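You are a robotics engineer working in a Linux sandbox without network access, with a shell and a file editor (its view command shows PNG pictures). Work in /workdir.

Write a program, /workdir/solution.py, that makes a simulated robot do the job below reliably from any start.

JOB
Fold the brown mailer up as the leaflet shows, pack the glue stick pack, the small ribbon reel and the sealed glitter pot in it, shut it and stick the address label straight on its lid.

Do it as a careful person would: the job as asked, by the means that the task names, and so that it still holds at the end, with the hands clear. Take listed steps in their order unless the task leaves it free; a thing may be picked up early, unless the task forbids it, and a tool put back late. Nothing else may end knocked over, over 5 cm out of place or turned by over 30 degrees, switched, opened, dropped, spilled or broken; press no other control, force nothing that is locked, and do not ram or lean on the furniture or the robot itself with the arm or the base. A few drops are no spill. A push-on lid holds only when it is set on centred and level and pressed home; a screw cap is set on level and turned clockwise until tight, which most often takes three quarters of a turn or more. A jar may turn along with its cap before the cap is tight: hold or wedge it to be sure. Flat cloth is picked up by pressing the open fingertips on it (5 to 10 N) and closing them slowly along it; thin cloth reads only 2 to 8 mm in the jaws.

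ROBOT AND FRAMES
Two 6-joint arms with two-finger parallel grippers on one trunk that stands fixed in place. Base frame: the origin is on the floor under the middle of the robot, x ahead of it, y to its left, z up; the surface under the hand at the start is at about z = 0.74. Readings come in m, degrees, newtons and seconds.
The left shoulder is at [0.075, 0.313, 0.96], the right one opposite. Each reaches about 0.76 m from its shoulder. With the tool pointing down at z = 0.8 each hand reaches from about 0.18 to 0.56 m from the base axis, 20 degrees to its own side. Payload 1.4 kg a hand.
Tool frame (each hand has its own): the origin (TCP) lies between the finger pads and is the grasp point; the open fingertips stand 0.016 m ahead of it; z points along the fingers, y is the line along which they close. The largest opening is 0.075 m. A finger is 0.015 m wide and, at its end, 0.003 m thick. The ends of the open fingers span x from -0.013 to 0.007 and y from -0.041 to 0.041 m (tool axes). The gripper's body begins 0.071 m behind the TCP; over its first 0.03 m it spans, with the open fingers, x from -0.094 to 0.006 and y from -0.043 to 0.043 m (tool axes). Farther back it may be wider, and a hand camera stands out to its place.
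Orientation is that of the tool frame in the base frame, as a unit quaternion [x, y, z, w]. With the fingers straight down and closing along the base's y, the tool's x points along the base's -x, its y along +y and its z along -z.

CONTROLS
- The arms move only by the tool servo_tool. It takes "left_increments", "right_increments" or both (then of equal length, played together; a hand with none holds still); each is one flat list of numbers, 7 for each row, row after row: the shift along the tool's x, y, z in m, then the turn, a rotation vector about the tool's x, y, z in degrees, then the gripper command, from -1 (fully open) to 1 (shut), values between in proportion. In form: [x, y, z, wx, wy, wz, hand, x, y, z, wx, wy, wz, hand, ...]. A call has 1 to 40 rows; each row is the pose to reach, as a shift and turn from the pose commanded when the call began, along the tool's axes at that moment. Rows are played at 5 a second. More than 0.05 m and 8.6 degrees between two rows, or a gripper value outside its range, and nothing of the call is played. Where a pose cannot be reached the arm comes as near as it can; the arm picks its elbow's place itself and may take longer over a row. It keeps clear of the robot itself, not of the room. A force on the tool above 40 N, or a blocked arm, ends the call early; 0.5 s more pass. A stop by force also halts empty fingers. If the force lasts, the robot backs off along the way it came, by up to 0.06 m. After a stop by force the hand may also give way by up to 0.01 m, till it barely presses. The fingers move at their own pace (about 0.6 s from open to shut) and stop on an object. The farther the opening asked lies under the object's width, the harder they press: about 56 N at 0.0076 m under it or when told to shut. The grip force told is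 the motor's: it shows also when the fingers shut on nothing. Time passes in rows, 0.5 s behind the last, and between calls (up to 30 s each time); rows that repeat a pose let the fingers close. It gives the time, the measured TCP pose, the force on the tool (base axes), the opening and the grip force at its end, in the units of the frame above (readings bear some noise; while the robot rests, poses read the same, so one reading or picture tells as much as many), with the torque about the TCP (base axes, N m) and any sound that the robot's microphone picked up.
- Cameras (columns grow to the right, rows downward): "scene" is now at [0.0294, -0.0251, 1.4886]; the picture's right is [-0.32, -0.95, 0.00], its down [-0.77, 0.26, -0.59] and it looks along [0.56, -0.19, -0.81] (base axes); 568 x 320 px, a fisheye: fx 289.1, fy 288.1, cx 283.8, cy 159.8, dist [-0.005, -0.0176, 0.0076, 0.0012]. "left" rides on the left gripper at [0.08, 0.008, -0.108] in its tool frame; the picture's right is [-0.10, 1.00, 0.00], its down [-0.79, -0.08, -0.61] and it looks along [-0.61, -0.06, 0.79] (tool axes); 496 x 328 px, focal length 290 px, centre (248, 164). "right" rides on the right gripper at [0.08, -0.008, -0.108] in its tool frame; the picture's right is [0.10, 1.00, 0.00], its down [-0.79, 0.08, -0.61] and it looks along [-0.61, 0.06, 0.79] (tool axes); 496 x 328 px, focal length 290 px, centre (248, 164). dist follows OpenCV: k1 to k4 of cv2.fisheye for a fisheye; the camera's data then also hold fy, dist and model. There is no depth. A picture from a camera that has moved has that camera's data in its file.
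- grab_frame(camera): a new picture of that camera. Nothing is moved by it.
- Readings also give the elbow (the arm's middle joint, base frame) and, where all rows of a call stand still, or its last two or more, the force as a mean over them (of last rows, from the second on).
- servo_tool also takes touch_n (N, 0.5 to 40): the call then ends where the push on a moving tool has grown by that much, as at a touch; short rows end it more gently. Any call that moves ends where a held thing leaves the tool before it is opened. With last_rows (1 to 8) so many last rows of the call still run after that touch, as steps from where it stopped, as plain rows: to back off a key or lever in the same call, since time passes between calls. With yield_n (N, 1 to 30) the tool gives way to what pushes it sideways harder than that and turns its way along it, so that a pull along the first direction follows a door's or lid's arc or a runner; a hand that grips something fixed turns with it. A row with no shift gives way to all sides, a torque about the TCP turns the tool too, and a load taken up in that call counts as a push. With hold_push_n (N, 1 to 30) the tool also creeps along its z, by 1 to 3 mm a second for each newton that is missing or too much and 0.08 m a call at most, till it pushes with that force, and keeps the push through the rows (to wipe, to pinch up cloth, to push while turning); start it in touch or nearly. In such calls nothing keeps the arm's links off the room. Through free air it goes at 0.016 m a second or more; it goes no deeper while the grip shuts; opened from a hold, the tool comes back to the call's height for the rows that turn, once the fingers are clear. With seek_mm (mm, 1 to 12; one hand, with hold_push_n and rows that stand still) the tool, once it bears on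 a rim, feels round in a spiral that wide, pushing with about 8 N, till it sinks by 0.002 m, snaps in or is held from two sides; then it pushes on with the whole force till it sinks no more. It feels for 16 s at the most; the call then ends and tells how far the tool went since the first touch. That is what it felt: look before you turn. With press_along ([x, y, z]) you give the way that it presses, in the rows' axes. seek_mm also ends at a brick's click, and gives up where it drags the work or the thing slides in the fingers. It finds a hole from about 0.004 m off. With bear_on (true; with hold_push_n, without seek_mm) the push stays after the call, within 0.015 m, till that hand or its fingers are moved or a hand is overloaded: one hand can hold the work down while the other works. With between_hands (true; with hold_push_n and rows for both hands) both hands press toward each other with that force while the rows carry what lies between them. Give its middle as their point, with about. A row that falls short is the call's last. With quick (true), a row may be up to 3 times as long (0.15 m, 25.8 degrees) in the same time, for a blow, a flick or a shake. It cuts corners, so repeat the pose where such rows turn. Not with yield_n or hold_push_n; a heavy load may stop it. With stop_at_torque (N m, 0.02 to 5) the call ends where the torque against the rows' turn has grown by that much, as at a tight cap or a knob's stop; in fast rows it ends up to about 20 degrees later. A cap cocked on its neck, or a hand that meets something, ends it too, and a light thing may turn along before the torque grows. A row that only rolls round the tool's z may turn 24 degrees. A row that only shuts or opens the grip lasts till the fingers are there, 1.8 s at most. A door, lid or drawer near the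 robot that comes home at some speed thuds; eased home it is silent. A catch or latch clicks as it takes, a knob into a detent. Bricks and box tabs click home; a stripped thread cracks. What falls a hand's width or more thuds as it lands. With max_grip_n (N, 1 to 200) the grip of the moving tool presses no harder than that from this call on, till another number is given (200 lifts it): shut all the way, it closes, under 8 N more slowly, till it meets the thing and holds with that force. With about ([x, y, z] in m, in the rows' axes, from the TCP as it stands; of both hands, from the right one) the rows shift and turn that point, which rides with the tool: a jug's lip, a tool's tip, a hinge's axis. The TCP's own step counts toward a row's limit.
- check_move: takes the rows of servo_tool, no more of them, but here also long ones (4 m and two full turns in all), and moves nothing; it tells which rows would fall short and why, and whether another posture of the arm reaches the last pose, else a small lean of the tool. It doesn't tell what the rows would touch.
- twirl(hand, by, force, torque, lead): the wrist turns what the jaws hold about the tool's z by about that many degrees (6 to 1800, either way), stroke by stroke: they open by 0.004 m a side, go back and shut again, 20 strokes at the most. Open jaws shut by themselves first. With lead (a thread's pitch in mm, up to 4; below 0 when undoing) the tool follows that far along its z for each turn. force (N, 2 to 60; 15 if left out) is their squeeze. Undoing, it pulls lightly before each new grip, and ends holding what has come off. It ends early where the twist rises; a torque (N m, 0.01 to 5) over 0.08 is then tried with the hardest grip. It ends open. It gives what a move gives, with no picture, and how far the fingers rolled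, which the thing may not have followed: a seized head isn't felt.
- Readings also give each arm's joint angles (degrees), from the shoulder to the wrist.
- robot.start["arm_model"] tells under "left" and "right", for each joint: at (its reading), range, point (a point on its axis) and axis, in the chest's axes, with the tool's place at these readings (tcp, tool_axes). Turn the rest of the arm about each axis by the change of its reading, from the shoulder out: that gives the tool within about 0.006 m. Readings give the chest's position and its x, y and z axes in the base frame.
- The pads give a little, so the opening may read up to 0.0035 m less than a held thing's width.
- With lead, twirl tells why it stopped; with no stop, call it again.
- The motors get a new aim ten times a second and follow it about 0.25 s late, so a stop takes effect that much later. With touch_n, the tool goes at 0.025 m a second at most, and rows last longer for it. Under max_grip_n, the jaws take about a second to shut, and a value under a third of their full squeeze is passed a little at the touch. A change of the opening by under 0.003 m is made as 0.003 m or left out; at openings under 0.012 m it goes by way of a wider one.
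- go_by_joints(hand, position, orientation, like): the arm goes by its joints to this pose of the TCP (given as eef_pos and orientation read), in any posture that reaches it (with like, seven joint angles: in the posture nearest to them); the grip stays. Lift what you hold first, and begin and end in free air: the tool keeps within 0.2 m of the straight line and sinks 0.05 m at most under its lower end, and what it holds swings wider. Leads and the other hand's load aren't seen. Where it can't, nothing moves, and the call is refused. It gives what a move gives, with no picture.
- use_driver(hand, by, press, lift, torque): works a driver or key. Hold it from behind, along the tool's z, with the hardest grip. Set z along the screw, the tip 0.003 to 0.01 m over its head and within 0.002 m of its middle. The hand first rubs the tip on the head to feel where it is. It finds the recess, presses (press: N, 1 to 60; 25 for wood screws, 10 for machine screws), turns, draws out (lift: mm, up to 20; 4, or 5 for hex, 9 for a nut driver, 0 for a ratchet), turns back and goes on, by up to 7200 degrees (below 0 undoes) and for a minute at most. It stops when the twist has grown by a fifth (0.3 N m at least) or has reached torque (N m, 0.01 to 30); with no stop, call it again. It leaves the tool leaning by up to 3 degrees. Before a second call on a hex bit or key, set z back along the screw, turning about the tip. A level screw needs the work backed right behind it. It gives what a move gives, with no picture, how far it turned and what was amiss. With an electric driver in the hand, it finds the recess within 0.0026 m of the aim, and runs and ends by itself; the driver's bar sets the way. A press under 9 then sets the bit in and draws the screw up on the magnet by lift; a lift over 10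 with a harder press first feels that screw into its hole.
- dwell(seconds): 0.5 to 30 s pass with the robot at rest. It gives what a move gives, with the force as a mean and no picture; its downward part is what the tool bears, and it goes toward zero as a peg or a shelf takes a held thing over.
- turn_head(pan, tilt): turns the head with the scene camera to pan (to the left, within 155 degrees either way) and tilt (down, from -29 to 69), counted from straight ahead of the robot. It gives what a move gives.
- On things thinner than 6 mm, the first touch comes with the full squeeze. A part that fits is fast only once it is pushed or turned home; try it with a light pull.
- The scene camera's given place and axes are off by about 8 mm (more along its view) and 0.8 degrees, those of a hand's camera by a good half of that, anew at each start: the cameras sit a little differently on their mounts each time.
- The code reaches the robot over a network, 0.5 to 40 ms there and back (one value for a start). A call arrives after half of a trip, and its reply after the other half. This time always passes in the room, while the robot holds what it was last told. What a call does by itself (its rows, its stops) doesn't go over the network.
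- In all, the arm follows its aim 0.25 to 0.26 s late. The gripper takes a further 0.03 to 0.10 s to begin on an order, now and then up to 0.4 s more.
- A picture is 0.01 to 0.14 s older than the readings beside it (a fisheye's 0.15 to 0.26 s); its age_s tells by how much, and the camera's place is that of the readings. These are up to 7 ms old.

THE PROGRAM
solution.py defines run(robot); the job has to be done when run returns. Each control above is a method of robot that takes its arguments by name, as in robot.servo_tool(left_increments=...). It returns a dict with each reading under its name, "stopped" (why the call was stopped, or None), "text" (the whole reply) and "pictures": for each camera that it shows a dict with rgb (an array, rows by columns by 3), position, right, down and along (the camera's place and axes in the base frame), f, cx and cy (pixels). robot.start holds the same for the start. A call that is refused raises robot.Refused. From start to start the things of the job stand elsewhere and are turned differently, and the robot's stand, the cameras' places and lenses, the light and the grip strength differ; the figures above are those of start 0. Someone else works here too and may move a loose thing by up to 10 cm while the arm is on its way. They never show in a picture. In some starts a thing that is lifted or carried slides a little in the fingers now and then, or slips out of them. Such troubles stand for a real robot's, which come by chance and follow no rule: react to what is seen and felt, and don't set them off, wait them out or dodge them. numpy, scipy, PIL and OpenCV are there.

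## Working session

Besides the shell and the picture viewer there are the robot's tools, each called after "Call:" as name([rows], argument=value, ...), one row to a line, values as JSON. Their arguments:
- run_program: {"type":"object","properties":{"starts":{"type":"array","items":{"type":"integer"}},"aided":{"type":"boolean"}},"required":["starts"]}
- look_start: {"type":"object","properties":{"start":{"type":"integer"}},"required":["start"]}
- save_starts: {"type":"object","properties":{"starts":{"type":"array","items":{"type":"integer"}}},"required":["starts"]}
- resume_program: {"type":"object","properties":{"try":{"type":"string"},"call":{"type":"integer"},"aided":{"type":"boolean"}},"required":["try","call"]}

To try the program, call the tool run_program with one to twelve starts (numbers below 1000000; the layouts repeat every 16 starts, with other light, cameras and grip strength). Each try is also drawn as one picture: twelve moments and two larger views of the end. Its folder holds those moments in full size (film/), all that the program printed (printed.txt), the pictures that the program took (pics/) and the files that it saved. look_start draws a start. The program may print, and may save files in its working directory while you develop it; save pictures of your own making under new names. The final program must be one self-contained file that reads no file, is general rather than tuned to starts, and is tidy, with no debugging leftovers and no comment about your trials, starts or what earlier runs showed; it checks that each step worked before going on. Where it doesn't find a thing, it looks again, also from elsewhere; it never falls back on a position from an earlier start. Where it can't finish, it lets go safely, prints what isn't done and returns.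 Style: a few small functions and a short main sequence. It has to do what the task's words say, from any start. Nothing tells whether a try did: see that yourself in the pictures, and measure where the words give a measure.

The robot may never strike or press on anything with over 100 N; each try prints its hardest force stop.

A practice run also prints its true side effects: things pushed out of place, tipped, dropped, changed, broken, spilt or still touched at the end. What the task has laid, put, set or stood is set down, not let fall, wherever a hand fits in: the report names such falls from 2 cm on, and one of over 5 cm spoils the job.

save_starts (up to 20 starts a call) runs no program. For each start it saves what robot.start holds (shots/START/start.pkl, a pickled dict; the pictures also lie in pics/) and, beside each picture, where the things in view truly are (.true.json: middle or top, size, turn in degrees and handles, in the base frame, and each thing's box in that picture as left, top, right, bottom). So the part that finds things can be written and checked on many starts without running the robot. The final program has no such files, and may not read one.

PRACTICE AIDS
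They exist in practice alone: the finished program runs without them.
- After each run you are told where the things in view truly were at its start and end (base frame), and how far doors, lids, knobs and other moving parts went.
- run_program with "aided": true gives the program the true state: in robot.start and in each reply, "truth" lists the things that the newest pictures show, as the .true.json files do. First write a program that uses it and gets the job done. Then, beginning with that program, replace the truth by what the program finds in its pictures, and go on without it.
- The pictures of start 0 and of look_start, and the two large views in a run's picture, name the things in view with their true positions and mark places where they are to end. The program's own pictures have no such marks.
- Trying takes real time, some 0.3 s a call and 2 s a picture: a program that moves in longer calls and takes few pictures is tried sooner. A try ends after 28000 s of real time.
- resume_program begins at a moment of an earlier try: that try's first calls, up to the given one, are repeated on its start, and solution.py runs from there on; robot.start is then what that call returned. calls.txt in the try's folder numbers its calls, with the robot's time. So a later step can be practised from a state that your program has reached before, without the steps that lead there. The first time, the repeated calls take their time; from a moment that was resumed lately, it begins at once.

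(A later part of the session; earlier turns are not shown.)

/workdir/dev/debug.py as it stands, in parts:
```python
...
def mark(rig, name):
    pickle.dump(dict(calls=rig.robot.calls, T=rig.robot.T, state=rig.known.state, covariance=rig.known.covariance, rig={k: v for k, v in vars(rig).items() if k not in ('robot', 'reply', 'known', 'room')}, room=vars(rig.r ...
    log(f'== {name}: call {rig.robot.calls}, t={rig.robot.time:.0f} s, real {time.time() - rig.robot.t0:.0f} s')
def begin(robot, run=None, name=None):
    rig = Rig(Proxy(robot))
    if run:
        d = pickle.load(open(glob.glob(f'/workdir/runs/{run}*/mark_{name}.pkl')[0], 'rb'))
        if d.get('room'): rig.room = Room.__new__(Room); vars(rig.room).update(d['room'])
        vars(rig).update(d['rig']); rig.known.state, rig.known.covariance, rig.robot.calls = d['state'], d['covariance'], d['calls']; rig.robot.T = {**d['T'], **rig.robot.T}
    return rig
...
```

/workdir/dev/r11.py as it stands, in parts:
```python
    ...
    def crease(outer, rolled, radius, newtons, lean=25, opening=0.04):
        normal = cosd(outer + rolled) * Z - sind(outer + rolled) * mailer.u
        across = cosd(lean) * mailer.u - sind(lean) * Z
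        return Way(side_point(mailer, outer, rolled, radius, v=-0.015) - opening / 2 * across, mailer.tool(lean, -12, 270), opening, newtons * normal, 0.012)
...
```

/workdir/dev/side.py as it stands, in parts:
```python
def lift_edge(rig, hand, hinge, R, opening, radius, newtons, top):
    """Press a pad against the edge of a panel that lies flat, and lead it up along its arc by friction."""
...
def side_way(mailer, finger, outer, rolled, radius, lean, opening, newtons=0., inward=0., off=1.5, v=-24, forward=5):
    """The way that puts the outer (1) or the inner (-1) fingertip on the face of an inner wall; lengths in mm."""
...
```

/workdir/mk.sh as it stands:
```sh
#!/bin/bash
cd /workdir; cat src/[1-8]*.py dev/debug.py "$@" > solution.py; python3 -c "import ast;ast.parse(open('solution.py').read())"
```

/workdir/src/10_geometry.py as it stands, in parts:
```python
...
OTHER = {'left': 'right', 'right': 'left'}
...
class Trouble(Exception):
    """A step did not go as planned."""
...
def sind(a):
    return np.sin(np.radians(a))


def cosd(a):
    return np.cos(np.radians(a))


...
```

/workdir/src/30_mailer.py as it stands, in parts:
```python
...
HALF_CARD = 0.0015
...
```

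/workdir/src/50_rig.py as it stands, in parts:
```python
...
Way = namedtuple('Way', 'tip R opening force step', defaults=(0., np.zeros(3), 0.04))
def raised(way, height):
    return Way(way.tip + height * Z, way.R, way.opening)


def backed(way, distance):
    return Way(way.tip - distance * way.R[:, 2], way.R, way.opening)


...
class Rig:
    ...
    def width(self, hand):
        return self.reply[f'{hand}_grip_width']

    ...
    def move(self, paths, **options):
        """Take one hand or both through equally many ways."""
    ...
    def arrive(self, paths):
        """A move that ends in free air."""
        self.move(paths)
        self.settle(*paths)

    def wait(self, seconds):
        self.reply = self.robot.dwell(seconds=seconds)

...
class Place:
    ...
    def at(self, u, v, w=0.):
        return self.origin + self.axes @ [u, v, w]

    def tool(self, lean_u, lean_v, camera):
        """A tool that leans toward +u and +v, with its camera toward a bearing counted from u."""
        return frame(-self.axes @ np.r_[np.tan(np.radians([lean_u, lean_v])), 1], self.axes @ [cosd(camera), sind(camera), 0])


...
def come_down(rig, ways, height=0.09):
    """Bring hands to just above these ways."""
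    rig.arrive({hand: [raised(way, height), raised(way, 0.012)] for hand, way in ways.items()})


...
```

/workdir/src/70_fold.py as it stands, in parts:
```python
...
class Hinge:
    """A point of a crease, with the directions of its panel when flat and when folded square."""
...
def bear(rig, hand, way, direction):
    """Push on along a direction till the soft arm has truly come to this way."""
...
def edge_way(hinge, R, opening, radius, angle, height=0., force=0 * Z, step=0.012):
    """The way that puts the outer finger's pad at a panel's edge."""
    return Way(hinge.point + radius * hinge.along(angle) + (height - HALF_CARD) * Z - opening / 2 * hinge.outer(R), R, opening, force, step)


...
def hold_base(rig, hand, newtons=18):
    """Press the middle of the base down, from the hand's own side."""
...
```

View /workdir/runs/049_start9/film.png

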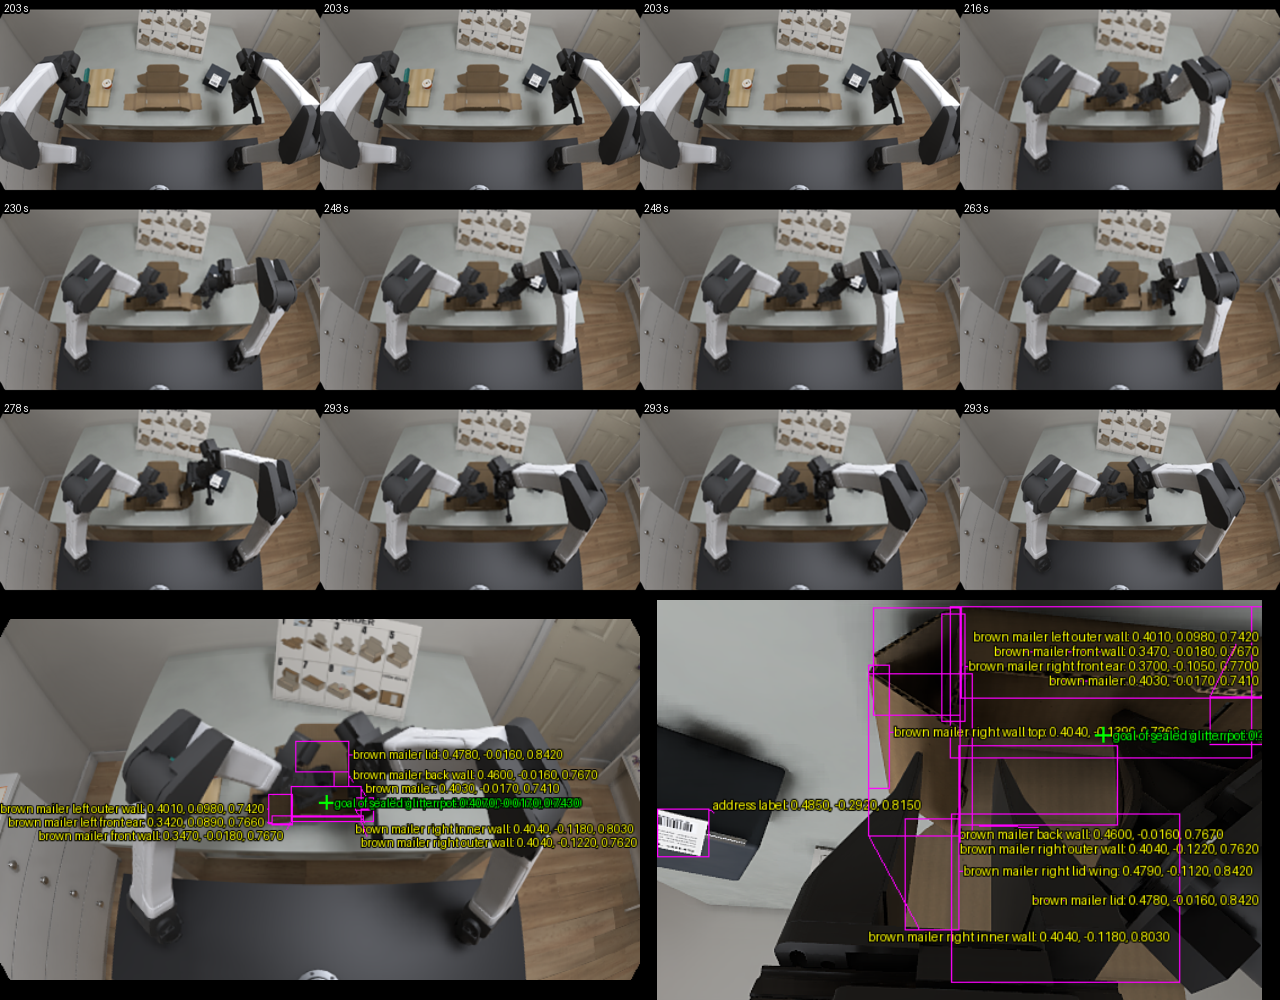

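View /workdir/start0/pics/000_scene.png

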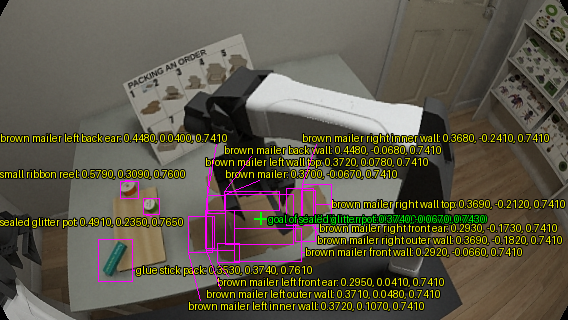

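```bash
cd /workdir; cat runs/037*/log.txt | sed 's/LfrontE=-10//' | cut -c1-230; cat dev/k3.py
```

```text
47 arrive: l(34 -87 8) e(1 5 1) F(-1 -0 1) w0 r(34 6 34) e(1 -1 0) F(-0 0 1) w0 | (390 18 765) 176 t27 back=26
48 press: r(32 10 1) e(-1 3 -4) F(0 -0 20) w0 | (390 23 741) 176 t0 back=26 front=20
49 bend: l(34 -89 18) e(2 -3 -5) F(-1 -2 -4) w0 | (390 23 741) 176 t0 back=26 front=33
50 bear: l(34 -84 24) e(1 -3 -4) F(-3 -4 -7) w0 | (390 23 741) 176 t0 back=26 front=42
51 bear: l(34 -84 24) e(1 -2 -3) F(-1 -2 -3) w0 | (390 23 741) 176 t0 back=26 front=42
52 wait 1 | (390 23 741) 176 t0 back=26 front=42
53 arrive: l(35 -155 37) e(2 -1 -2) F(1 -0 -1) w0 | (390 23 741) 176 t0 back=26 front=20
54 arrive: r(32 4 97) e(-1 -3 3) F(1 1 -1) w0 | (390 23 741) 176 t0 back=26 front=20
55 arrive: r(127 334 191) e(0 3 1) F(-2 -0 -0) w0 | (390 23 741) 176 t0 front=20
56 arrive: l(-0 -32 17) e(-3 1 -0) F(3 -0 2) w0 | (390 23 741) 176 t0 back=26 front=20
57 press: l(5 -36 -1) e(3 -3 -6) F(2 -2 14) w0 | (390 23 741) 176 t0 back=26 front=20
58   look scene ok n216 0.91  (398 22 176) front=22~4 back=27~1 | (390 23 741) 176 t0 back=26 front=20
59 arrive: r(3 224 56) e(0 -1 -3) F(-0 2 1) w0 | (390 23 741) 176 t0 back=26 front=20
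60 bend: r(-0 -17 57) e(-3 -21 11) F(4 5 6) w0 | (390 23 741) 176 t0 back=138 front=20 LbackE=-6 lid=9 RbackE=-6
61 bear: r(-1 -16 57) e(-3 -22 8) F(-1 -1 5) w0 | (390 23 741) 176 t0 back=138 front=20 LbackE=-8 lid=8 RbackE=-8
62 bear: r(-2 -15 57) e(-4 -22 6) F(-3 -3 4) w0 | (390 23 741) 176 t0 back=138 front=20 LbackE=-8 lid=8 RbackE=-8
63 wait 10 | (390 23 741) 176 t0 back=138 front=20 LbackE=-8 lid=8 RbackE=-8
64 arrive: r(1 123 153) e(-1 0 2) F(0 1 -0) w0 | (390 23 741) 176 t0 back=81 front=20
65 arrive: l(1 -33 59) e(-1 -0 4) F(3 -1 1) w0 | (390 23 741) 176 t0 back=81 front=20
66 arrive: l(165 -271 189) e(-1 -3 -1) F(-3 1 1) w0 r(127 332 190) e(2 1 -0) F(-2 -1 1) w0 | (390 23 741) 176 t0 back=81 front=20
67   look scene ok n207 0.81  (397 22 176) front=22~3 back=80~2 | (390 23 741) 176 t0 front=20
== back: call 67, t=0 s, real 116 s
68 arrive: r(-1 78 176) e(-1 -0 0) F(3 3 -0) w50 | (390 23 741) 176 t0 back=81 front=20
69 carry: r(-0 77 175) e(-0 -1 -1) F(1 0 -1) w2 | (390 16 742) 177 t0 back=82 flap=6 front=20 lid=2
70 carry: r(-72 36 177) e(2 -1 1) F(1 0 0) w2 | (401 -17 742) -90 t0 back=86 flap=2 front=20 lid=2
71 arrive: r(-74 66 217) e(2 0 -0) F(4 1 -1) w50 | (401 -17 741) -90 t0 back=81 front=20
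72 arrive: r(280 -139 190) e(0 1 0) F(-0 1 0) w50 | (401 -17 741) -90 t0 
73   look scene ok n234 0.93  (405 -18 -90) front=20~1 back=79~1 lid=3~2 | (401 -17 741) -90 t0 
== carried: call 73, t=0 s, real 143 s
74 arrive: r(55 12 22) e(-6 -2 2) F(0 -1 2) w0 l(61 -91 26) e(0 -1 3) F(-0 -1 2) w30 | (401 -17 741) -90 t0 back=81 front=20
75 press: r(67 9 2) e(5 -5 -6) F(3 -1 24) w0 | (401 -17 741) -90 t0 back=81 front=20
76 bend_front_wall: l(62 -90 11) e(1 -1 -0) F(0 -1 1) w30 | (401 -16 741) -90 t0 back=81 front=20
77 bend: l(64 -9 33) e(-11 -2 -5) F(-3 -8 11) w30 | (401 -16 741) -90 t0 back=81 front=141 LfrontE=-12 RfrontE=-12
78 wait 10 | (401 -17 741) -89 t0 back=81 front=145 LfrontE=-23 RfrontE=-23
79 arrive: l(49 -87 107) e(7 2 1) F(2 0 0) w30 | (401 -16 741) -89 t0 back=81 front=86  RfrontE=-10
80 arrive: r(64 13 99) e(3 -1 0) F(-0 -0 -0) w0 | (401 -16 741) -89 t0 back=81 front=86 RfrontE=-10
81 arrive: l(-324 -160 191) e(-5 -8 1) F(0 2 1) w30 r(280 -154 192) e(-1 3 2) F(-1 3 1) w0 | (401 -16 741) -89 t0  RfrontE=-10
82   look scene ok n267 0.73  (406 -18 -89) front=85~6 back=79~1 lid=3~1 | (401 -16 741) -89 t0  RfrontE=-10
== front: call 82, t=0 s, real 210 s
exec(open('/workdir/dev/kit.py').read()); exec(open('/workdir/dev/side.py').read())
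for tl in ((50,10,270),(45,0,270),(40,0,290),(35,10,300),(40,5,330),(30,0,0),(40,10,0)):
  gs=[]
  for hand,x,y in (('right',0.38,-0.16),('left',0.41,-0.14),('right',0.41,0.02),('left',0.38,0.02)):
    rig=posed(x,y,back=70,front=84,lid=1); m=rig.mailer(hand); o=rig.mailer(OTHER[hand])
    hold=touching(o.at(0.02,0,0.003),o.tool(35,-15,-10),force=-20*Z)
    hinge=Hinge(rig,'back',-0.1*SIDE[hand])
    for a,b in (55,62),(70,70),(91,90):
        w=hinge.push(a,0.115,m.tool(*tl),0.25)
        for ww in w,backed(w,0.08):
            g=gaps(rig,{hand:ww,OTHER[hand]:hold},{'back':b,'front':84,'lid':1,'back ear':92,'front ear':92},[(hand[0],f'{hand} wing')]); g['env']=envelope(rig,hand,ww); g['self']=intrusion(rig,hand,ww,{'back':b},f'{hand} wing'); gs.append({('P:' if k[:2]==hand[0]+':' else 'H:' if ':' in k else '')+k.split(':')[-1].lstrip('LR'):v for k,v in g.items()})
  print(tl,worst(gs,6))
```

```bash
cd /workdir; ls runs | tr '\n' ' '; grep -n "wait\|hold" runs/02[12]*/log.txt | cut -c1-200 | head -40; cat runs/048*/log.txt | sed 's/LfrontE=-10//' | cut -c1-200 | tail -22
```

```text
002_start1 003_start9 004_start14 005_start14 006_start14 007_start14 008_start14 009_start14 010_start14 011_start14 012_start14 013_start14 014_start9 015_start14 016_start14 017_start14 018_start6 019_start9 020_start9 021_start14 022_start14 023_start9 024_start9 025_start9 026_start9 027_start9 028_start0 028_start1 028_start2 028_start3 028_start4 028_start5 028_start6 028_start7 029_start9 030_start9 031_start9 032_start9 033_start9 034_start9 035_start9 036_start9 037_start9 038_start9 039_start9 040_start9 041_start9 042_start9 043_start9 044_start9 045_start9 046_start9 047_start9 048_start9 049_start9 135 test: r(68 -9 46) e(-18 -0 25) F(8 -7 16) w34 | (402 -16 741) -90 t0 back=76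 front=84  RbackE=141 RfrontE=145 Rinner=104 Router=94 Rtop=5
136 test: r(71 -8 46) e(-15 1 25) F(5 -5 16) w34 | (402 -16 741) -90 t0 back=76 front=84  RbackE=140 RfrontE=145 Rinner=105 Router=94 Rtop=4
   >> stopped in row 2 (left hand): the force on the tool passed its limit at 40 N (the readings are from after the stop); the commanded pose is now the measured one
   !! a move ended early: stopped in row 2 (left hand): the force on the tool passed its limit at 40 N (the readings are from after the stop); the commanded pose is now the measured one {'right': [56]
137 arrive: r(70 -6 60) e(-15 29 -26) F(1 -2 3) w26 | (416 -4 741) -88 t0 back=74 front=84  RbackE=95 RfrontE=95 Rinner=83 Router=68 Rtop=31
^^
  File "solution.py", line 1110, in test
    rig.arrive({hand: [backed(w._replace(opening=0.025), 0.07)]})
    ~~~~~~~~~~^^^^^^^^^^^^^^^^^^^^^^^^^^^^^^^^^^^^^^^^^^^^^^^^^^^
  File "solution.py", line 575, in arrive
    self.move(paths)
    ~~~~~~~~~^^^^^^^
  File "solution.py", line 1016, in _dbg_move
    try: _move(rig, paths, *a, **k)
         ~~~~~^^^^^^^^^^^^^^^^^^^^^
  File "solution.py", line 555, in move
    self.play({hand: rows[hand][first:first + 41] for hand in paths}, options)
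    ~~~~~~~~~^^^^^^^^^^^^^^^^^^^^^^^^^^^^^^^^^^^^^^^^^^^^^^^^^^^^^^^^^^^^^^^^^
  File "solution.py", line 571, in play
    raise Trouble(f"a move ended early: {self.reply['stopped'] or 'out of reach'}")
<run_path>.Trouble: a move ended early: stopped in row 2 (left hand): the force on the tool passed its limit at 40 N (the readings are from after the stop); the commanded pose is now the measured one
```

```bash
cd /workdir; cat runs/048*/log.txt | sed 's/LfrontE=-10//' | cut -c1-200 | head -40; cut -c1-170 runs/022*/log.txt | head -50; cat runs/028_start0/log.txt | tail -3 | cut -c1-200
```

```text
117 test: r(85 -18 89) e(-1 -3 -3) F(2 -2 0) w30 | (402 -16 741) -90 t0 back=68 front=85  RbackE=96 RfrontE=94 Rinner=28 Router=73 Rtop=2
118 test: r(90 -14 74) e(-1 1 -3) F(0 2 -0) w40 | (402 -16 741) -90 t0 back=68 front=85  RbackE=96 RfrontE=94 Rinner=31 Router=67 Rtop=3
119 test: r(64 -15 81) e(-5 0 -2) F(-1 3 0) w40 | (402 -16 741) -90 t0 back=68 front=85  RbackE=96 RfrontE=94 Rinner=31 Router=89 Rtop=2
120 test: r(53 -16 77) e(-6 -1 -5) F(3 -2 3) w40 | (402 -16 741) -90 t0 back=68 front=84  RbackE=96 RfrontE=113 Rinner=46 Router=92 Rtop=12
121 test: r(52 -16 75) e(-4 -1 -5) F(3 -1 5) w40 | (402 -16 741) -90 t0 back=68 front=84  RbackE=96 RfrontE=118 Rinner=53 Router=92 Rtop=15
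122 test: r(49 -16 71) e(-3 -1 -6) F(3 3 5) w40 | (402 -16 741) -90 t0 back=68 front=84  RbackE=97 RfrontE=119 Rinner=58 Router=92 Rtop=29
123 test: r(49 -16 65) e(-1 -1 -8) F(1 -0 6) w40 | (402 -16 741) -90 t0 back=68 front=84  RbackE=99 RfrontE=111 Rinner=58 Router=92 Rtop=49
124 wait 3 | (402 -16 741) -90 t0 back=68 front=84  RbackE=99 RfrontE=108 Rinner=55 Router=92 Rtop=51
125 test: r(100 -17 86) e(-5 -2 -4) F(1 -0 -1) w40 | (402 -16 741) -90 t0 back=68 front=84  RbackE=96 RfrontE=94 Rinner=30 Router=52 Rtop=26
126 arrive: r(151 -10 69) e(-4 -2 -3) F(1 0 1) w20 | (402 -16 741) -90 t0 back=68 front=84  RbackE=96 RfrontE=94 Rinner=30 Router=52 Rtop=26
== creased: call 126, t=316 s, real 37 s
127 test: r(112 -11 80) e(0 -2 -1) F(-0 -1 -2) w35 | (402 -16 741) -90 t0 back=68 front=84  RbackE=96 RfrontE=94 Rinner=30 Router=64 Rtop=26
128 test: r(98 -11 71) e(-3 -2 -0) F(2 -2 2) w55 | (402 -16 741) -90 t0 back=68 front=84  RbackE=96 RfrontE=94 Rinner=40 Router=70 Rtop=37
129 test: r(93 -11 54) e(1 -2 -4) F(1 -3 1) w62 | (402 -16 741) -90 t0 back=68 front=84  RbackE=96 RfrontE=94 Rinner=55 Router=70 Rtop=50
130 test: r(83 -10 48) e(-6 -2 3) F(-1 -1 4) w56 | (402 -16 741) -90 t0 back=71 front=84  RbackE=122 RfrontE=94 Rinner=58 Router=79 Rtop=51
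131 test: r(72 -9 46) e(-14 -0 11) F(0 -4 7) w45 | (402 -16 741) -90 t0 back=75 front=84  RbackE=141 RfrontE=94 Rinner=62 Router=86 Rtop=47
132 test: r(69 -9 45) e(-17 -1 19) F(6 -7 14) w35 | (402 -16 741) -90 t0 back=77 front=84  RbackE=145 RfrontE=144 Rinner=101 Router=94 Rtop=9
133 test: r(68 -10 46) e(-17 -1 23) F(9 -6 16) w34 | (402 -16 741) -90 t0 back=77 front=84  RbackE=144 RfrontE=144 Rinner=102 Router=94 Rtop=8
== rolled: call 133, t=323 s, real 54 s
134 test: r(68 -10 46) e(-18 -1 24) F(7 -7 16) w34 | (402 -16 741) -90 t0 back=77 front=84  RbackE=144 RfrontE=144 Rinner=102 Router=94 Rtop=7
135 test: r(68 -9 46) e(-18 -0 25) F(8 -7 16) w34 | (402 -16 741) -90 t0 back=76 front=84  RbackE=141 RfrontE=145 Rinner=104 Router=94 Rtop=5
136 test: r(71 -8 46) e(-15 1 25) F(5 -5 16) w34 | (402 -16 741) -90 t0 back=76 front=84  RbackE=140 RfrontE=145 Rinner=105 Router=94 Rtop=4
   >> stopped in row 2 (left hand): the force on the tool passed its limit at 40 N (the readings are from after the stop); the commanded pose is now the measured one
   !! a move ended early: stopped in row 2 (left hand): the force on the tool passed its limit at 40 N (the readings are from after the stop); the commanded pose is now the measured one {'right': [56]
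137 arrive: r(70 -6 60) e(-15 29 -26) F(1 -2 3) w26 | (416 -4 741) -88 t0 back=74 front=84  RbackE=95 RfrontE=95 Rinner=83 Router=68 Rtop=31
^^
  File "solution.py", line 1110, in test
    rig.arrive({hand: [backed(w._replace(opening=0.025), 0.07)]})
    ~~~~~~~~~~^^^^^^^^^^^^^^^^^^^^^^^^^^^^^^^^^^^^^^^^^^^^^^^^^^^
  File "solution.py", line 575, in arrive
    self.move(paths)
    ~~~~~~~~~^^^^^^^
  File "solution.py", line 1016, in _dbg_move
    try: _move(rig, paths, *a, **k)
         ~~~~~^^^^^^^^^^^^^^^^^^^^^
  File "solution.py", line 555, in move
    self.play({hand: rows[hand][first:first + 41] for hand in paths}, options)
    ~~~~~~~~~^^^^^^^^^^^^^^^^^^^^^^^^^^^^^^^^^^^^^^^^^^^^^^^^^^^^^^^^^^^^^^^^^
  File "solution.py", line 571, in play
    raise Trouble(f"a move ended early: {self.reply['stopped'] or 'out of reach'}")
[press] l: (-67 -3 1) e(55 38 68) F(-2 -1 27) | (380 -17 741) -87.0 t0 
z -0.0007321676984293202
[slide] r: (93 -71 3) e(6 -0 1) F(3 -2 2) | (380 -17 741) -87.0 t0 
[push] r: (91 -71 3) e(32 -10 -7) F(7 -1 2) | (380 -17 741) -87.0 t0 
[a10] r: (91 -71 8) e(33 -11 -11) F(6 2 -2) | (380 -17 741) -87.0 t0 Rfrontear=5
[a20] r: (90 -71 15) e(35 -10 -12) F(6 -0 -1) | (380 -17 741) -87.0 t0 Rfrontear=13
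[a30] r: (88 -71 21) e(35 -10 -10) F(6 -0 -1) | (380 -17 741) -87.0 t0 Rfrontear=21
[a40] r: (85 -71 27) e(33 -9 -7) F(6 1 0) | (380 -17 741) -87.0 t0 Rfrontear=30
[a50] r: (82 -71 31) e(32 -8 -6) F(6 -0 2) | (380 -17 741) -87.0 t0 Rfrontear=36
[a60] r: (79 -72 35) e(30 -6 -3) F(5 0 4) | (380 -17 741) -87.0 t0 Rfrontear=43
[ease52] r: (81 -71 34) e(24 -5 -2) F(2 2 1) | (380 -17 741) -87.0 t0 Rfrontear=41
[ease44] r: (84 -71 31) e(18 -4 -2) F(2 3 0) | (380 -17 741) -87.0 t0 Rfrontear=36
[ease36] r: (87 -71 28) e(11 -3 -0) F(2 0 1) | (380 -17 741) -87.0 t0 Rfrontear=31
[ease] r: (90 -72 28) e(4 -1 -2) F(-0 -0 -1) | (380 -17 741) -87.0 t0 Rfrontear=18
[off] r: (100 -69 39) e(-0 2 -2) F(-0 1 -0) | (380 -17 741) -87.0 t0 Rfrontear=18
[bent95 0s] r: (42 -69 36) e(8 -3 -0) F(2 -2 -0) | (380 -17 741) -87.0 t0 Rfrontear=100
[free] | (380 -17 741) -87.0 t0 Rfrontear=49
[bent95 5s] r: (40 -68 37) e(6 -1 1) F(3 -1 0) | (380 -17 741) -87.0 t0 Rfrontear=105
[free] | (380 -17 741) -87.0 t0 Rfrontear=60
[bent95 10s] r: (40 -68 35) e(7 -1 -1) F(3 -2 0) | (380 -17 741) -87.0 t0 Rfrontear=105
[free] | (380 -17 741) -87.0 t0 Rfrontear=62
[bent95 30s] r: (40 -68 35) e(7 -2 -1) F(2 -1 1) | (380 -17 741) -87.0 t0 Rfrontear=105
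[free] | (380 -17 741) -87.0 t0 Rfrontear=62
[bent95 60s] r: (39 -68 35) e(6 -1 -1) F(2 0 -0) | (380 -17 741) -87.0 t0 Rfrontear=107
[free] | (380 -17 741) -87.0 t0 Rfrontear=64
[bent95 120s] r: (39 -68 37) e(5 -2 0) F(2 -1 0) | (380 -17 741) -87.0 t0 Rfrontear=107
[free] | (380 -18 741) -87.0 t0 Rfrontear=65
[bent120 0s] r: (30 -68 31) e(7 -1 -0) F(2 -1 0) | (380 -18 741) -87.0 t0 Rfrontear=126
[free] | (380 -18 741) -87.0 t0 Rfrontear=69
[bent120 10s] r: (29 -69 31) e(6 -1 1) F(2 -1 1) | (380 -18 741) -87.0 t0 Rfrontear=128
[free] | (380 -18 741) -87.0 t0 Rfrontear=76
[bent120 30s] r: (28 -69 31) e(5 -1 0) F(2 -2 1) | (380 -18 741) -87.0 t0 Rfrontear=129
[free] | (380 -18 741) -87.0 t0 Rfrontear=78
[bent150 0s] r: (20 -69 20) e(1 1 2) F(2 -1 1) | (380 -18 741) -87.0 t0 Rfrontear=155
[free] | (380 -18 741) -87.0 t0 Rfrontear=84
[bent150 10s] r: (20 -69 20) e(2 1 2) F(0 -0 1) | (380 -18 741) -87.0 t0 Rfrontear=155
[free] | (380 -18 741) -87.0 t0 Rfrontear=93
[bent172 0s] r: (19 -69 11) e(-3 4 9) F(2 -3 6) | (380 -18 741) -87.0 t0 Rfrontear=172
[free] | (380 -18 741) -87.0 t0 Rfrontear=99
[bent172 10s] r: (19 -70 11) e(-3 3 9) F(4 -2 6) | (380 -18 741) -87.0 t0 Rfrontear=172
[free] | (380 -19 741) -87.0 t0 Rfrontear=104
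[dwell] | (380 -19 741) -87.0 t0 Rfrontear=104
25   look right ok n102 0.86 dtip(-0 -0 -0) (373 -65 270)  | 
26 arrive: r(234 -122 188) e(-2 1 -2) F(-1 -1 -1) w75 | 
== calibrated: call 26, t=46 s, real 82 s
```

```bash
cd /workdir; cat > dev/r13.py <<'E'
def raise_side(rig, hand):
    mailer = rig.mailer(hand)
    hinge, R = Hinge(rig, f'{hand} top', -0.026), mailer.tool(7, -5, 270)
    beside = lambda *args, **options: edge_way(hinge, R, 0.06, 0.068, *args, **options)
    come_down(rig, {hand: beside(0)})
    floor = lift_edge(rig, hand, hinge, R, 0.06, 0.0555, 11, 50)
    rig.move({hand: [beside(40), beside(15), beside(0, floor + 0.001, step=0.005)]})
    way = lambda *args, **options: side_way(mailer, 1, *args, **options)
    rig.move({hand: [way(0, 15, 44.5, 7, 60, 1.5, off=12), way(0, 30, 39, 17, 50, 2, off=11), way(5, 40, 34, 26, 35, 2, off=6.5), way(14, 44, 31, 32, 22, 1.5)]})
    rig.move({hand: [way(14, 44, 31, 32, opening, 1.5) for opening in (18, 14, 10, 5, 0, 0, 0)]})
    if rig.width(hand) < 0.001:
        raise Trouble('the side wall was missed')
    rig.move({hand: [way(45, 32, 31, 13, 0, 1.5), way(70, 22, 31, -2, 0, 1.5)]})
    mark(rig, 'gripped')
    rig.move({hand: [way(68, 22, 31, 0, opening, 1) for opening in (10, 20, 30)] + [way(68, 22, 12, 12, 40, 1, v=-18)]})
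    for w in [way(86, a, 12, 25, 40, min(7, a / 8), v=-15, forward=12) for a in (25, 45, 60, 72, 85, 100, 115)]:
        rig.move({hand: [w]})
    last = way(52, 40, 30, 25, 40, v=-15, forward=12)
    rig.arrive({hand: [way(85, 80, 16, 25, 40, 3, v=-15, forward=12), way(70, 50, 20, 25, 40, 1, v=-15, forward=12), last, raised(last, 0.04)]})

def test(robot):
    rig = begin(robot, '028_start0', 'calibrated')
    hand = 'right'
    hold = hold_base(rig, OTHER[hand], 22)
    raise_side(rig, hand)
    mark(rig, 'creased')
E
./mk.sh dev/side.py dev/r13.py
```

```text
(no output)
```

Call:
resume_program(try="028_start0", call=26, aided=true)

```text
start 0: the program ran to its end; ended at 80 s after 18 calls; force stops 0; side effects: order box is still touched; picture: runs/050_start0/film.png
truly, at the start (base frame, m): brown mailer middle [0.37, -0.067, 0.741], turned -91.0 degrees; glue stick pack middle [0.353, 0.374, 0.761], turned 141.0 degrees; brown mailer inside top [0.374, -0.067, 0.743], turned -91.0 degrees; small ribbon reel middle [0.579, 0.309, 0.76], turned 126.0 degrees; sealed glitter pot middle [0.491, 0.235, 0.765], turned 174.0 degrees; brown mailer front wall middle [0.292, -0.066, 0.741], turned to 0.0 degrees (shut 90.0, open 0.0); brown mailer left front ear middle [0.295, 0.041, 0.741], turned to -0.0 degrees (shut 90.0, open 0.0); brown mailer right front ear middle [0.293, -0.173, 0.741], turned to -0.0 degrees (shut 90.0, open 0.0); brown mailer left outer wall middle [0.371, 0.048, 0.741], turned to -0.0 degrees (shut 90.0, open 0.0); brown mailer right outer wall middle [0.369, -0.182, 0.741], turned to -0.0 degrees (shut 90.0, open 0.0); brown mailer left wall top middle [0.372, 0.078, 0.741], turned to -0.0 degrees (shut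 90.0, open 0.0); brown mailer right wall top middle [0.369, -0.212, 0.741], turned to -0.0 degrees (shut 90.0, open 0.0); brown mailer back wall middle [0.448, -0.068, 0.741], turned to -0.0 degrees (shut 90.0, open 0.0); brown mailer left inner wall middle [0.372, 0.107, 0.741], turned to -0.0 degrees (shut 90.0, open 0.0); brown mailer right inner wall middle [0.368, -0.241, 0.741], turned to -0.0 degrees (shut 90.0, open 0.0); brown mailer left back ear middle [0.448, 0.04, 0.741], turned to 0.0 degrees (shut 90.0, open 0.0)
truly, at the end (base frame, m): brown mailer middle [0.371, -0.067, 0.741], turned -90.0 degrees; glue stick pack middle [0.353, 0.374, 0.761], turned 141.0 degrees; brown mailer inside top [0.375, -0.067, 0.743], turned -90.0 degrees; small ribbon reel middle [0.579, 0.309, 0.76], turned 126.0 degrees; sealed glitter pot middle [0.491, 0.235, 0.765], turned 174.0 degrees; address label middle [0.452, -0.401, 0.815], turned -60.0 degrees; brown mailer right inner wall middle [0.371, -0.191, 0.819], turned to 13.2 degrees (shut 90.0, open 0.0); brown mailer front wall middle [0.293, -0.067, 0.742], turned to 0.1 degrees (shut 90.0, open 0.0); brown mailer back wall middle [0.449, -0.067, 0.742], turned to 0.0 degrees (shut 90.0, open 0.0); brown mailer left outer wall middle [0.371, 0.048, 0.742], turned to 0.0 degrees (shut 90.0, open 0.0); brown mailer right wall top middle [0.371, -0.183, 0.791], turned to 0.9 degrees (shut 90.0, open 0.0); brown mailer left front ear middle [0.294, 0.04, 0.742], turned to 0.0 degrees (shut 90.0, open 0.0); brown mailer left back ear middle [0.448, 0.04, 0.742], turned to 0.0 degrees (shut 90.0, open 0.0); brown mailer right outer wall middle [0.371, -0.168, 0.765], turned to 60.9 degrees (shut 90.0, open 0.0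); brown mailer left inner wall middle [0.371, 0.107, 0.742], turned to -0.0 degrees (shut 90.0, open 0.0); brown mailer right front ear middle [0.294, -0.174, 0.742], turned to 0.0 degrees (shut 90.0, open 0.0)
truly, parts that move: brown mailer front wall turns from 90 (shut) to 0 (open) degrees: 0 at the start, 0 to 0.1 on the way, 0.1 at the end; brown mailer left front ear turns from 90 (shut) to 0 (open) degrees: -0 at the start, -0 to -0 on the way, 0 at the end; brown mailer right front ear turns from 90 (shut) to 0 (open) degrees: -0 at the start, -0 to -0 on the way, 0 at the end; brown mailer left outer wall turns from 90 (shut) to 0 (open) degrees: -0 at the start, -0 to -0 on the way, 0 at the end; brown mailer right outer wall turns from 90 (shut) to 0 (open) degrees: -0 at the start, -0.1 to 111.7 on the way, 60.9 at the end; brown mailer left wall top turns from 90 (shut) to 0 (open) degrees: -0 at the start, -0 to -0 on the way, -0 at the end; brown mailer right wall top turns from 90 (shut) to 0 (open) degrees: -0 at the start, -0.5 to 13.8 on the way, 0.9 at the end; brown mailer back wall turns from 90 (shut) to 0 (open) degrees: -0 at the start, -0 to -0 on the way, 0 at the end
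```

```bash
cd /workdir; cat $(ls -d runs/* | tail -1)/log.txt | cut -c1-200
```

```text
27 arrive: l(-16 2 15) e(0 -1 -3) F(0 1 1) w0 | (370 -67 741) -91 t0 
28 press: l(-25 -6 -3) e(-9 -9 -10) F(-2 -2 25) w0 | (370 -67 741) -91 t0 
29 arrive: r(182 -26 18) e(2 -0 2) F(-0 0 1) w60 | (370 -67 741) -91 t0 
30 lift_edge: r(180 -27 3) e(1 -1 5) F(1 -2 5) w60 | (370 -67 741) -91 t0 
31 lift_edge: r(152 -27 39) e(5 -1 -6) F(8 -0 5) w61 | (370 -67 741) -91 t0 Rinner=31 Rtop=14
32 raise_side: r(182 -26 3) e(2 -0 -1) F(-1 -2 2) w60 | (370 -67 741) -91 t0 Rinner=11
33 raise_side: r(158 -26 49) e(5 -2 -0) F(4 -1 2) w22 | (370 -67 741) -91 t0 Rinner=36 Router=9 Rtop=14
34 raise_side: r(164 -25 44) e(1 -1 1) F(1 -1 0) w2 | (370 -67 741) -91 t0 Rinner=33 Router=14 Rtop=12
35 raise_side: r(109 -23 89) e(1 1 0) F(2 1 3) w2 | (371 -67 741) -90 t0 Rinner=19 Router=68 Rtop=5
== gripped: call 35, t=69 s, real 54 s
36 raise_side: r(94 -19 74) e(3 -1 1) F(1 2 1) w40 | (371 -67 741) -90 t0 Rinner=21 Router=66 Rtop=5
37 raise_side: r(65 -19 80) e(-5 -4 -1) F(-1 2 -0) w40 | (371 -67 741) -90 t0 Rinner=18 Router=93 Rtop=4
38 raise_side: r(57 -20 77) e(-8 -5 -2) F(0 0 2) w40 | (371 -67 741) -90 t0 Rinner=18 Router=100 Rtop=4
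39 raise_side: r(52 -20 74) e(-10 -5 -2) F(1 -1 5) w40 | (371 -67 741) -90 t0 Rinner=14 Router=106 Rtop=2
40 raise_side: r(51 -19 73) e(-9 -4 -1) F(1 -2 5) w40 | (371 -67 741) -90 t0 Rinner=13 Router=108 Rtop=2
41 raise_side: r(52 -18 72) e(-7 -3 1) F(-2 -1 9) w40 | (371 -67 741) -90 t0 Rinner=12 Router=109
42 raise_side: r(50 -18 71) e(-7 -3 3) F(-2 -2 10) w41 | (371 -67 741) -90 t0 Rinner=11 Router=111
43 raise_side: r(50 -17 71) e(-7 -2 7) F(-3 -2 12) w41 | (371 -67 741) -90 t0 Rinner=10 Router=112
44 arrive: r(104 -14 128) e(-1 1 -0) F(-0 0 -1) w40 | (371 -67 741) -90 t0 Rinner=13 Router=61
== creased: call 44, t=80 s, real 78 s
```

```bash
cd /workdir; cat > dev/r14.py <<'E'
def test(robot):
    rig = begin(robot, '050', 'creased')
    hand = 'right'
    mailer = rig.mailer(hand)
    way = lambda outer, rolled, lean, opening, *forces, off=3, r=34: side_way(mailer, -1, outer, rolled, r, lean, opening, *forces, off=off, v=-6, forward=22)
    first = way(40, 5, 30, 20, r=20, off=10)
    rig.arrive({hand: [raised(first, 0.06), first]})
    for w in [way(66, 30, 35, 30, 2, r=14), way(72, 55, 35, 40, 5, r=14), way(76, 80, 35, 38, 8, r=14), way(82, 100, 35, 34, 8, 1, r=14), way(86, 120, 30, 27, 7, 2, r=16), way(88, 140, 20, 23, 6, 4, r=20), way(88, 155, 10, 21, 5, 5, r=24), way(89, 170, 0, 16, 4, 6, r=30)]:
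        rig.move({hand: [w]})
    mark(rig, 'rolled')
    w = way(89, 180, 0, 10, 0, 2, off=1.5)._replace(force=-2 * mailer.u - 2 * Z)
    for o in 0.009, 0:
        rig.move({hand: [w._replace(opening=o)] * 3})
    rig.move({hand: [w._replace(opening=0.025, force=0 * Z)] * 3})
    rig.arrive({hand: [backed(w._replace(opening=0.03), 0.07)]})
E
./mk.sh dev/side.py dev/r14.py
```

```text
(no output)
```

Call:
resume_program(try="050_start0", call=44, aided=true)

```text
start 0: the program ran to its end; ended at 96 s after 13 calls; force stops 0; side effects: order box is still touched; order box right inner is still touched; picture: runs/051_start0/film.png
truly, at the start (base frame, m): brown mailer middle [0.37, -0.067, 0.741], turned -91.0 degrees; glue stick pack middle [0.353, 0.374, 0.761], turned 141.0 degrees; brown mailer inside top [0.374, -0.067, 0.743], turned -91.0 degrees; small ribbon reel middle [0.579, 0.309, 0.76], turned 126.0 degrees; sealed glitter pot middle [0.491, 0.235, 0.765], turned 174.0 degrees; brown mailer front wall middle [0.292, -0.066, 0.741], turned to 0.0 degrees (shut 90.0, open 0.0); brown mailer left front ear middle [0.295, 0.041, 0.741], turned to -0.0 degrees (shut 90.0, open 0.0); brown mailer right front ear middle [0.293, -0.173, 0.741], turned to -0.0 degrees (shut 90.0, open 0.0); brown mailer left outer wall middle [0.371, 0.048, 0.741], turned to -0.0 degrees (shut 90.0, open 0.0); brown mailer right outer wall middle [0.369, -0.182, 0.741], turned to -0.0 degrees (shut 90.0, open 0.0); brown mailer left wall top middle [0.372, 0.078, 0.741], turned to -0.0 degrees (shut 90.0, open 0.0); brown mailer right wall top middle [0.369, -0.212, 0.741], turned to -0.0 degrees (shut 90.0, open 0.0); brown mailer back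 wall middle [0.448, -0.068, 0.741], turned to -0.0 degrees (shut 90.0, open 0.0); brown mailer left inner wall middle [0.372, 0.107, 0.741], turned to -0.0 degrees (shut 90.0, open 0.0); brown mailer right inner wall middle [0.368, -0.241, 0.741], turned to -0.0 degrees (shut 90.0, open 0.0); brown mailer left back ear middle [0.448, 0.04, 0.741], turned to 0.0 degrees (shut 90.0, open 0.0)
truly, at the end (base frame, m): brown mailer middle [0.371, -0.067, 0.741], turned -90.0 degrees; glue stick pack middle [0.353, 0.374, 0.761], turned 141.0 degrees; brown mailer inside top [0.375, -0.067, 0.743], turned -90.0 degrees; small ribbon reel middle [0.579, 0.309, 0.76], turned 126.0 degrees; sealed glitter pot middle [0.491, 0.235, 0.765], turned 174.0 degrees; brown mailer right inner wall middle [0.371, -0.133, 0.824], turned to 13.6 degrees (shut 90.0, open 0.0); brown mailer right wall top middle [0.371, -0.145, 0.797], turned to 0.8 degrees (shut 90.0, open 0.0); brown mailer right outer wall middle [0.371, -0.15, 0.768], turned to 100.7 degrees (shut 90.0, open 0.0); brown mailer front wall middle [0.293, -0.067, 0.742], turned to 0.1 degrees (shut 90.0, open 0.0); brown mailer back wall middle [0.449, -0.067, 0.741], turned to 0.0 degrees (shut 90.0, open 0.0); brown mailer left outer wall middle [0.371, 0.048, 0.742], turned to 0.1 degrees (shut 90.0, open 0.0); brown mailer right front ear middle [0.294, -0.174, 0.742], turned to 0.0 degrees (shut 90.0, open 0.0); brown mailer left front ear middle [0.295, 0.04, 0.742], turned to 0.0 degrees (shut 90.0, open 0.0); brown mailer left back ear middle [0.448, 0.04, 0.742], turned to 0.0 degrees (shut 90.0, open 0.0); brown mailer left wall top middle [0.371, 0.078, 0.742], turned to -0.0 degrees (shut 90.0, open 0.0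); brown mailer left inner wall middle [0.371, 0.107, 0.742], turned to -0.0 degrees (shut 90.0, open 0.0)
truly, parts that move: brown mailer front wall turns from 90 (shut) to 0 (open) degrees: 0 at the start, 0 to 0.1 on the way, 0.1 at the end; brown mailer left front ear turns from 90 (shut) to 0 (open) degrees: -0 at the start, -0 to -0 on the way, 0 at the end; brown mailer right front ear turns from 90 (shut) to 0 (open) degrees: -0 at the start, -0 to -0 on the way, 0 at the end; brown mailer left outer wall turns from 90 (shut) to 0 (open) degrees: -0 at the start, -0 to 0.1 on the way, 0.1 at the end; brown mailer right outer wall turns from 90 (shut) to 0 (open) degrees: -0 at the start, -0.1 to 135.2 on the way, 100.7 at the end; brown mailer left wall top turns from 90 (shut) to 0 (open) degrees: -0 at the start, -0 to -0 on the way, -0 at the end; brown mailer right wall top turns from 90 (shut) to 0 (open) degrees: -0 at the start, -0 to 0.8 on the way, 0.8 at the end; brown mailer back wall turns from 90 (shut) to 0 (open) degrees: -0 at the start, -0 to -0 on the way, 0 at the end
```

```bash
cd /workdir; cat $(ls -d runs/* | tail -1)/log.txt | cut -c1-200
```

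```text
45 arrive: r(166 -8 41) e(2 -2 -1) F(-1 -2 -0) w20 | (371 -67 741) -90 t0 Rinner=13 Router=61
46 test: r(118 -7 63) e(-7 -1 1) F(1 -1 -1) w30 | (371 -67 741) -90 t0 Rinner=13 Router=78
47 test: r(105 -14 57) e(-9 -8 -3) F(1 -2 -1) w40 | (371 -67 741) -90 t0 Rinner=13 Router=93
48 test: r(98 -17 47) e(-4 -11 -9) F(-1 -2 4) w37 | (371 -67 741) -90 t0 Rinner=13 Router=102
49 test: r(102 -22 31) e(10 -16 -21) F(1 0 2) w34 | (371 -67 741) -90 t0 Rinner=13 Router=101
50 test: r(99 -22 26) e(16 -16 -21) F(1 -1 0) w27 | (371 -67 741) -90 t0 Rinner=13 Router=103
51 test: r(92 -21 27) e(13 -15 -13) F(2 -2 -1) w23 | (371 -67 741) -90 t0 Rinner=13 Router=114
52 test: r(87 -17 25) e(6 -11 -9) F(1 1 0) w20 | (371 -67 741) -90 t0 Rinner=13 Router=124
53 test: r(80 -12 24) e(-2 -6 -2) F(3 -1 1) w16 | (371 -67 741) -90 t0 Rinner=13 Router=134
== rolled: call 53, t=91 s, real 28 s
54 test: r(81 -8 21) e(-5 -2 1) F(0 0 2) w9 | (371 -67 741) -90 t0 Rinner=13 Router=135
55 test: r(81 -8 21) e(-5 -2 0) F(1 -1 3) w0 | (371 -67 741) -90 t0 Rinner=13 Router=126
56 test: r(90 -7 21) e(4 -1 1) F(1 0 1) w25 | (371 -67 741) -90 t0 Rinner=14 Router=133
57 arrive: r(88 -32 83) e(2 1 -2) F(-0 1 -1) w30 | (371 -67 741) -90 t0 Rinner=14 Router=101
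```

```bash
cd /workdir
cat > dev/r15.py <<'E'
def fork_way(mailer, outer, top, depth, opening, newtons=0., v=-33):
    """The way in which the jaws take the inner wall, with their tips this far from the outer wall's upper crease."""
    along = lambda angle: cosd(angle) * mailer.u + sind(angle) * Z
    point = 53 * along(outer) + depth * along(outer + top)
    return Way(mailer.at(0.0885, v / 1000, HALF_CARD) + point / 1000, mailer.tool(90 - outer - top, -1, 270), opening / 1000, newtons * along(outer - 90), 0.01)

def crease_top(rig, hand):
    mailer = rig.mailer(hand)
    way = lambda *args, **options: fork_way(mailer, *args, **options)
    rig.move({hand: [way(70, 15, 36, 10)] * 3 + [way(72, 8, 20, 10), way(74, 0, 1, 9)]})
    bear(rig, hand, way(74, 0, 1, 9), way(74, 0, 1, 9).R[:, 2])
    rig.move({hand: [way(74, 0, 1, 0)] * 4})
    for outer, top, n in (60, 20, 3), (45, 42, 4), (30, 65, 5), (15, 88, 5), (0, 110, 6):
        rig.move({hand: [way(outer, top, 1.5, 0, n)]})
    rig.wait(10)
    rig.move({hand: [way(10, 90, 1.5, 0, 2), way(20, 68, 1.5, 0)]})
    rig.arrive({hand: [way(20, 68, 1.5, 20)] * 3 + [way(20, 68, 75, 20)]})

def test(robot):
    rig = begin(robot, '050', 'gripped')
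    crease_top(rig, 'right')
    mark(rig, 'creased')
E
./mk.sh dev/side.py dev/r15.py
```

```text
(no output)
```

Call:
resume_program(try="050_start0", call=35, aided=true)

```text
start 0: the program ran to its end; ended at 94 s after 12 calls; force stops 0; side effects: order box is still touched; picture: runs/052_start0/film.png
truly, at the start (base frame, m): brown mailer middle [0.37, -0.067, 0.741], turned -91.0 degrees; glue stick pack middle [0.353, 0.374, 0.761], turned 141.0 degrees; brown mailer inside top [0.374, -0.067, 0.743], turned -91.0 degrees; small ribbon reel middle [0.579, 0.309, 0.76], turned 126.0 degrees; sealed glitter pot middle [0.491, 0.235, 0.765], turned 174.0 degrees; brown mailer front wall middle [0.292, -0.066, 0.741], turned to 0.0 degrees (shut 90.0, open 0.0); brown mailer left front ear middle [0.295, 0.041, 0.741], turned to -0.0 degrees (shut 90.0, open 0.0); brown mailer right front ear middle [0.293, -0.173, 0.741], turned to -0.0 degrees (shut 90.0, open 0.0); brown mailer left outer wall middle [0.371, 0.048, 0.741], turned to -0.0 degrees (shut 90.0, open 0.0); brown mailer right outer wall middle [0.369, -0.182, 0.741], turned to -0.0 degrees (shut 90.0, open 0.0); brown mailer left wall top middle [0.372, 0.078, 0.741], turned to -0.0 degrees (shut 90.0, open 0.0); brown mailer right wall top middle [0.369, -0.212, 0.741], turned to -0.0 degrees (shut 90.0, open 0.0); brown mailer back wall middle [0.448, -0.068, 0.741], turned to -0.0 degrees (shut 90.0, open 0.0); brown mailer left inner wall middle [0.372, 0.107, 0.741], turned to -0.0 degrees (shut 90.0, open 0.0); brown mailer right inner wall middle [0.368, -0.241, 0.741], turned to -0.0 degrees (shut 90.0, open 0.0); brown mailer left back ear middle [0.448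, 0.04, 0.741], turned to 0.0 degrees (shut 90.0, open 0.0)
truly, at the end (base frame, m): brown mailer middle [0.371, -0.067, 0.741], turned -90.0 degrees; glue stick pack middle [0.353, 0.374, 0.761], turned 141.0 degrees; brown mailer inside top [0.375, -0.067, 0.743], turned -90.0 degrees; small ribbon reel middle [0.579, 0.309, 0.76], turned 126.0 degrees; sealed glitter pot middle [0.491, 0.235, 0.765], turned 174.0 degrees; address label middle [0.452, -0.401, 0.815], turned -60.0 degrees; brown mailer right inner wall middle [0.372, -0.209, 0.791], turned to 11.1 degrees (shut 90.0, open 0.0); brown mailer front wall middle [0.294, -0.067, 0.742], turned to 0.1 degrees (shut 90.0, open 0.0); brown mailer back wall middle [0.449, -0.067, 0.741], turned to 0.0 degrees (shut 90.0, open 0.0); brown mailer left outer wall middle [0.371, 0.048, 0.742], turned to 0.0 degrees (shut 90.0, open 0.0); brown mailer right wall top middle [0.372, -0.206, 0.762], turned to 56.5 degrees (shut 90.0, open 0.0); brown mailer right outer wall middle [0.372, -0.181, 0.75], turned to 19.2 degrees (shut 90.0, open 0.0); brown mailer left front ear middle [0.294, 0.04, 0.742], turned to 0.0 degrees (shut 90.0, open 0.0); brown mailer left back ear middle [0.448, 0.04, 0.742], turned to 0.0 degrees (shut 90.0, open 0.0); brown mailer left wall top middle [0.371, 0.078, 0.742], turned to -0.0 degrees (shut 90.0, open 0.0); brown mailer right front ear middle [0.295, -0.175, 0.742], turned to 0.0 degrees (shut 90.0, open 0.0)
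truly, parts that move: brown mailer front wall turns from 90 (shut) to 0 (open) degrees: 0 at the start, 0 to 0.1 on the way, 0.1 at the end; brown mailer left front ear turns from 90 (shut) to 0 (open) degrees: -0 at the start, -0 to -0 on the way, 0 at the end; brown mailer right front ear turns from 90 (shut) to 0 (open) degrees: -0 at the start, -0 to -0 on the way, 0 at the end; brown mailer left outer wall turns from 90 (shut) to 0 (open) degrees: -0 at the start, -0 to -0 on the way, 0 at the end; brown mailer right outer wall turns from 90 (shut) to 0 (open) degrees: -0 at the start, -0.1 to 68 on the way, 19.2 at the end; brown mailer left wall top turns from 90 (shut) to 0 (open) degrees: -0 at the start, -0 to -0 on the way, -0 at the end; brown mailer right wall top turns from 90 (shut) to 0 (open) degrees: -0 at the start, -0 to 56.5 on the way, 56.5 at the end; brown mailer back wall turns from 90 (shut) to 0 (open) degrees: -0 at the start, -0 to -0 on the way, 0 at the end
```

```bash
cd /workdir; cat $(ls -d runs/* | tail -1)/log.txt | cut -c1-200
```

```text
36 crease_top: r(112 -34 54) e(8 -1 1) F(1 1 4) w10 | (371 -67 741) -90 t0 Rinner=16 Router=64
37 bear: r(111 -35 48) e(8 -2 -2) F(2 -2 1) w10 | (371 -67 741) -90 t0 Rinner=15 Router=63
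38 bear: r(111 -34 51) e(8 -1 -3) F(-0 1 -2) w10 | (371 -67 741) -90 t0 Rinner=15 Router=64
39 crease_top: r(110 -35 50) e(7 -2 -3) F(0 -0 -0) w2 | (371 -67 741) -90 t0 Rinner=6 Router=67
40 crease_top: r(122 -33 45) e(6 -0 -4) F(-2 1 0) w2 | (371 -67 741) -90 t0 Rinner=5 Router=56
41 crease_top: r(133 -33 36) e(7 -0 -5) F(0 -3 0) w2 | (371 -67 741) -90 t0 Rinner=6 Router=41
42 crease_top: r(140 -34 25) e(5 -1 -5) F(-0 0 2) w2 | (371 -67 741) -90 t0 Rinner=6 Router=26
43 crease_top: r(143 -34 14) e(4 -1 -3) F(1 -1 5) w2 | (371 -67 741) -90 t0 Rinner=6 Router=13
44 crease_top: r(143 -33 7) e(2 -0 4) F(2 -3 10) w2 | (371 -67 741) -90 t0 Rinner=11 Router=6
45 wait 10 | (371 -67 741) -90 t0 Rinner=9 Router=5
46 crease_top: r(140 -33 20) e(2 -0 -1) F(-1 4 -1) w2 | (371 -67 741) -90 t0 Rinner=5 Router=19
47 arrive: r(142 -32 94) e(1 1 -0) F(-0 -1 -1) w20 | (371 -67 741) -90 t0 Rinner=11 Router=19
== creased: call 47, t=94 s, real 84 s
```

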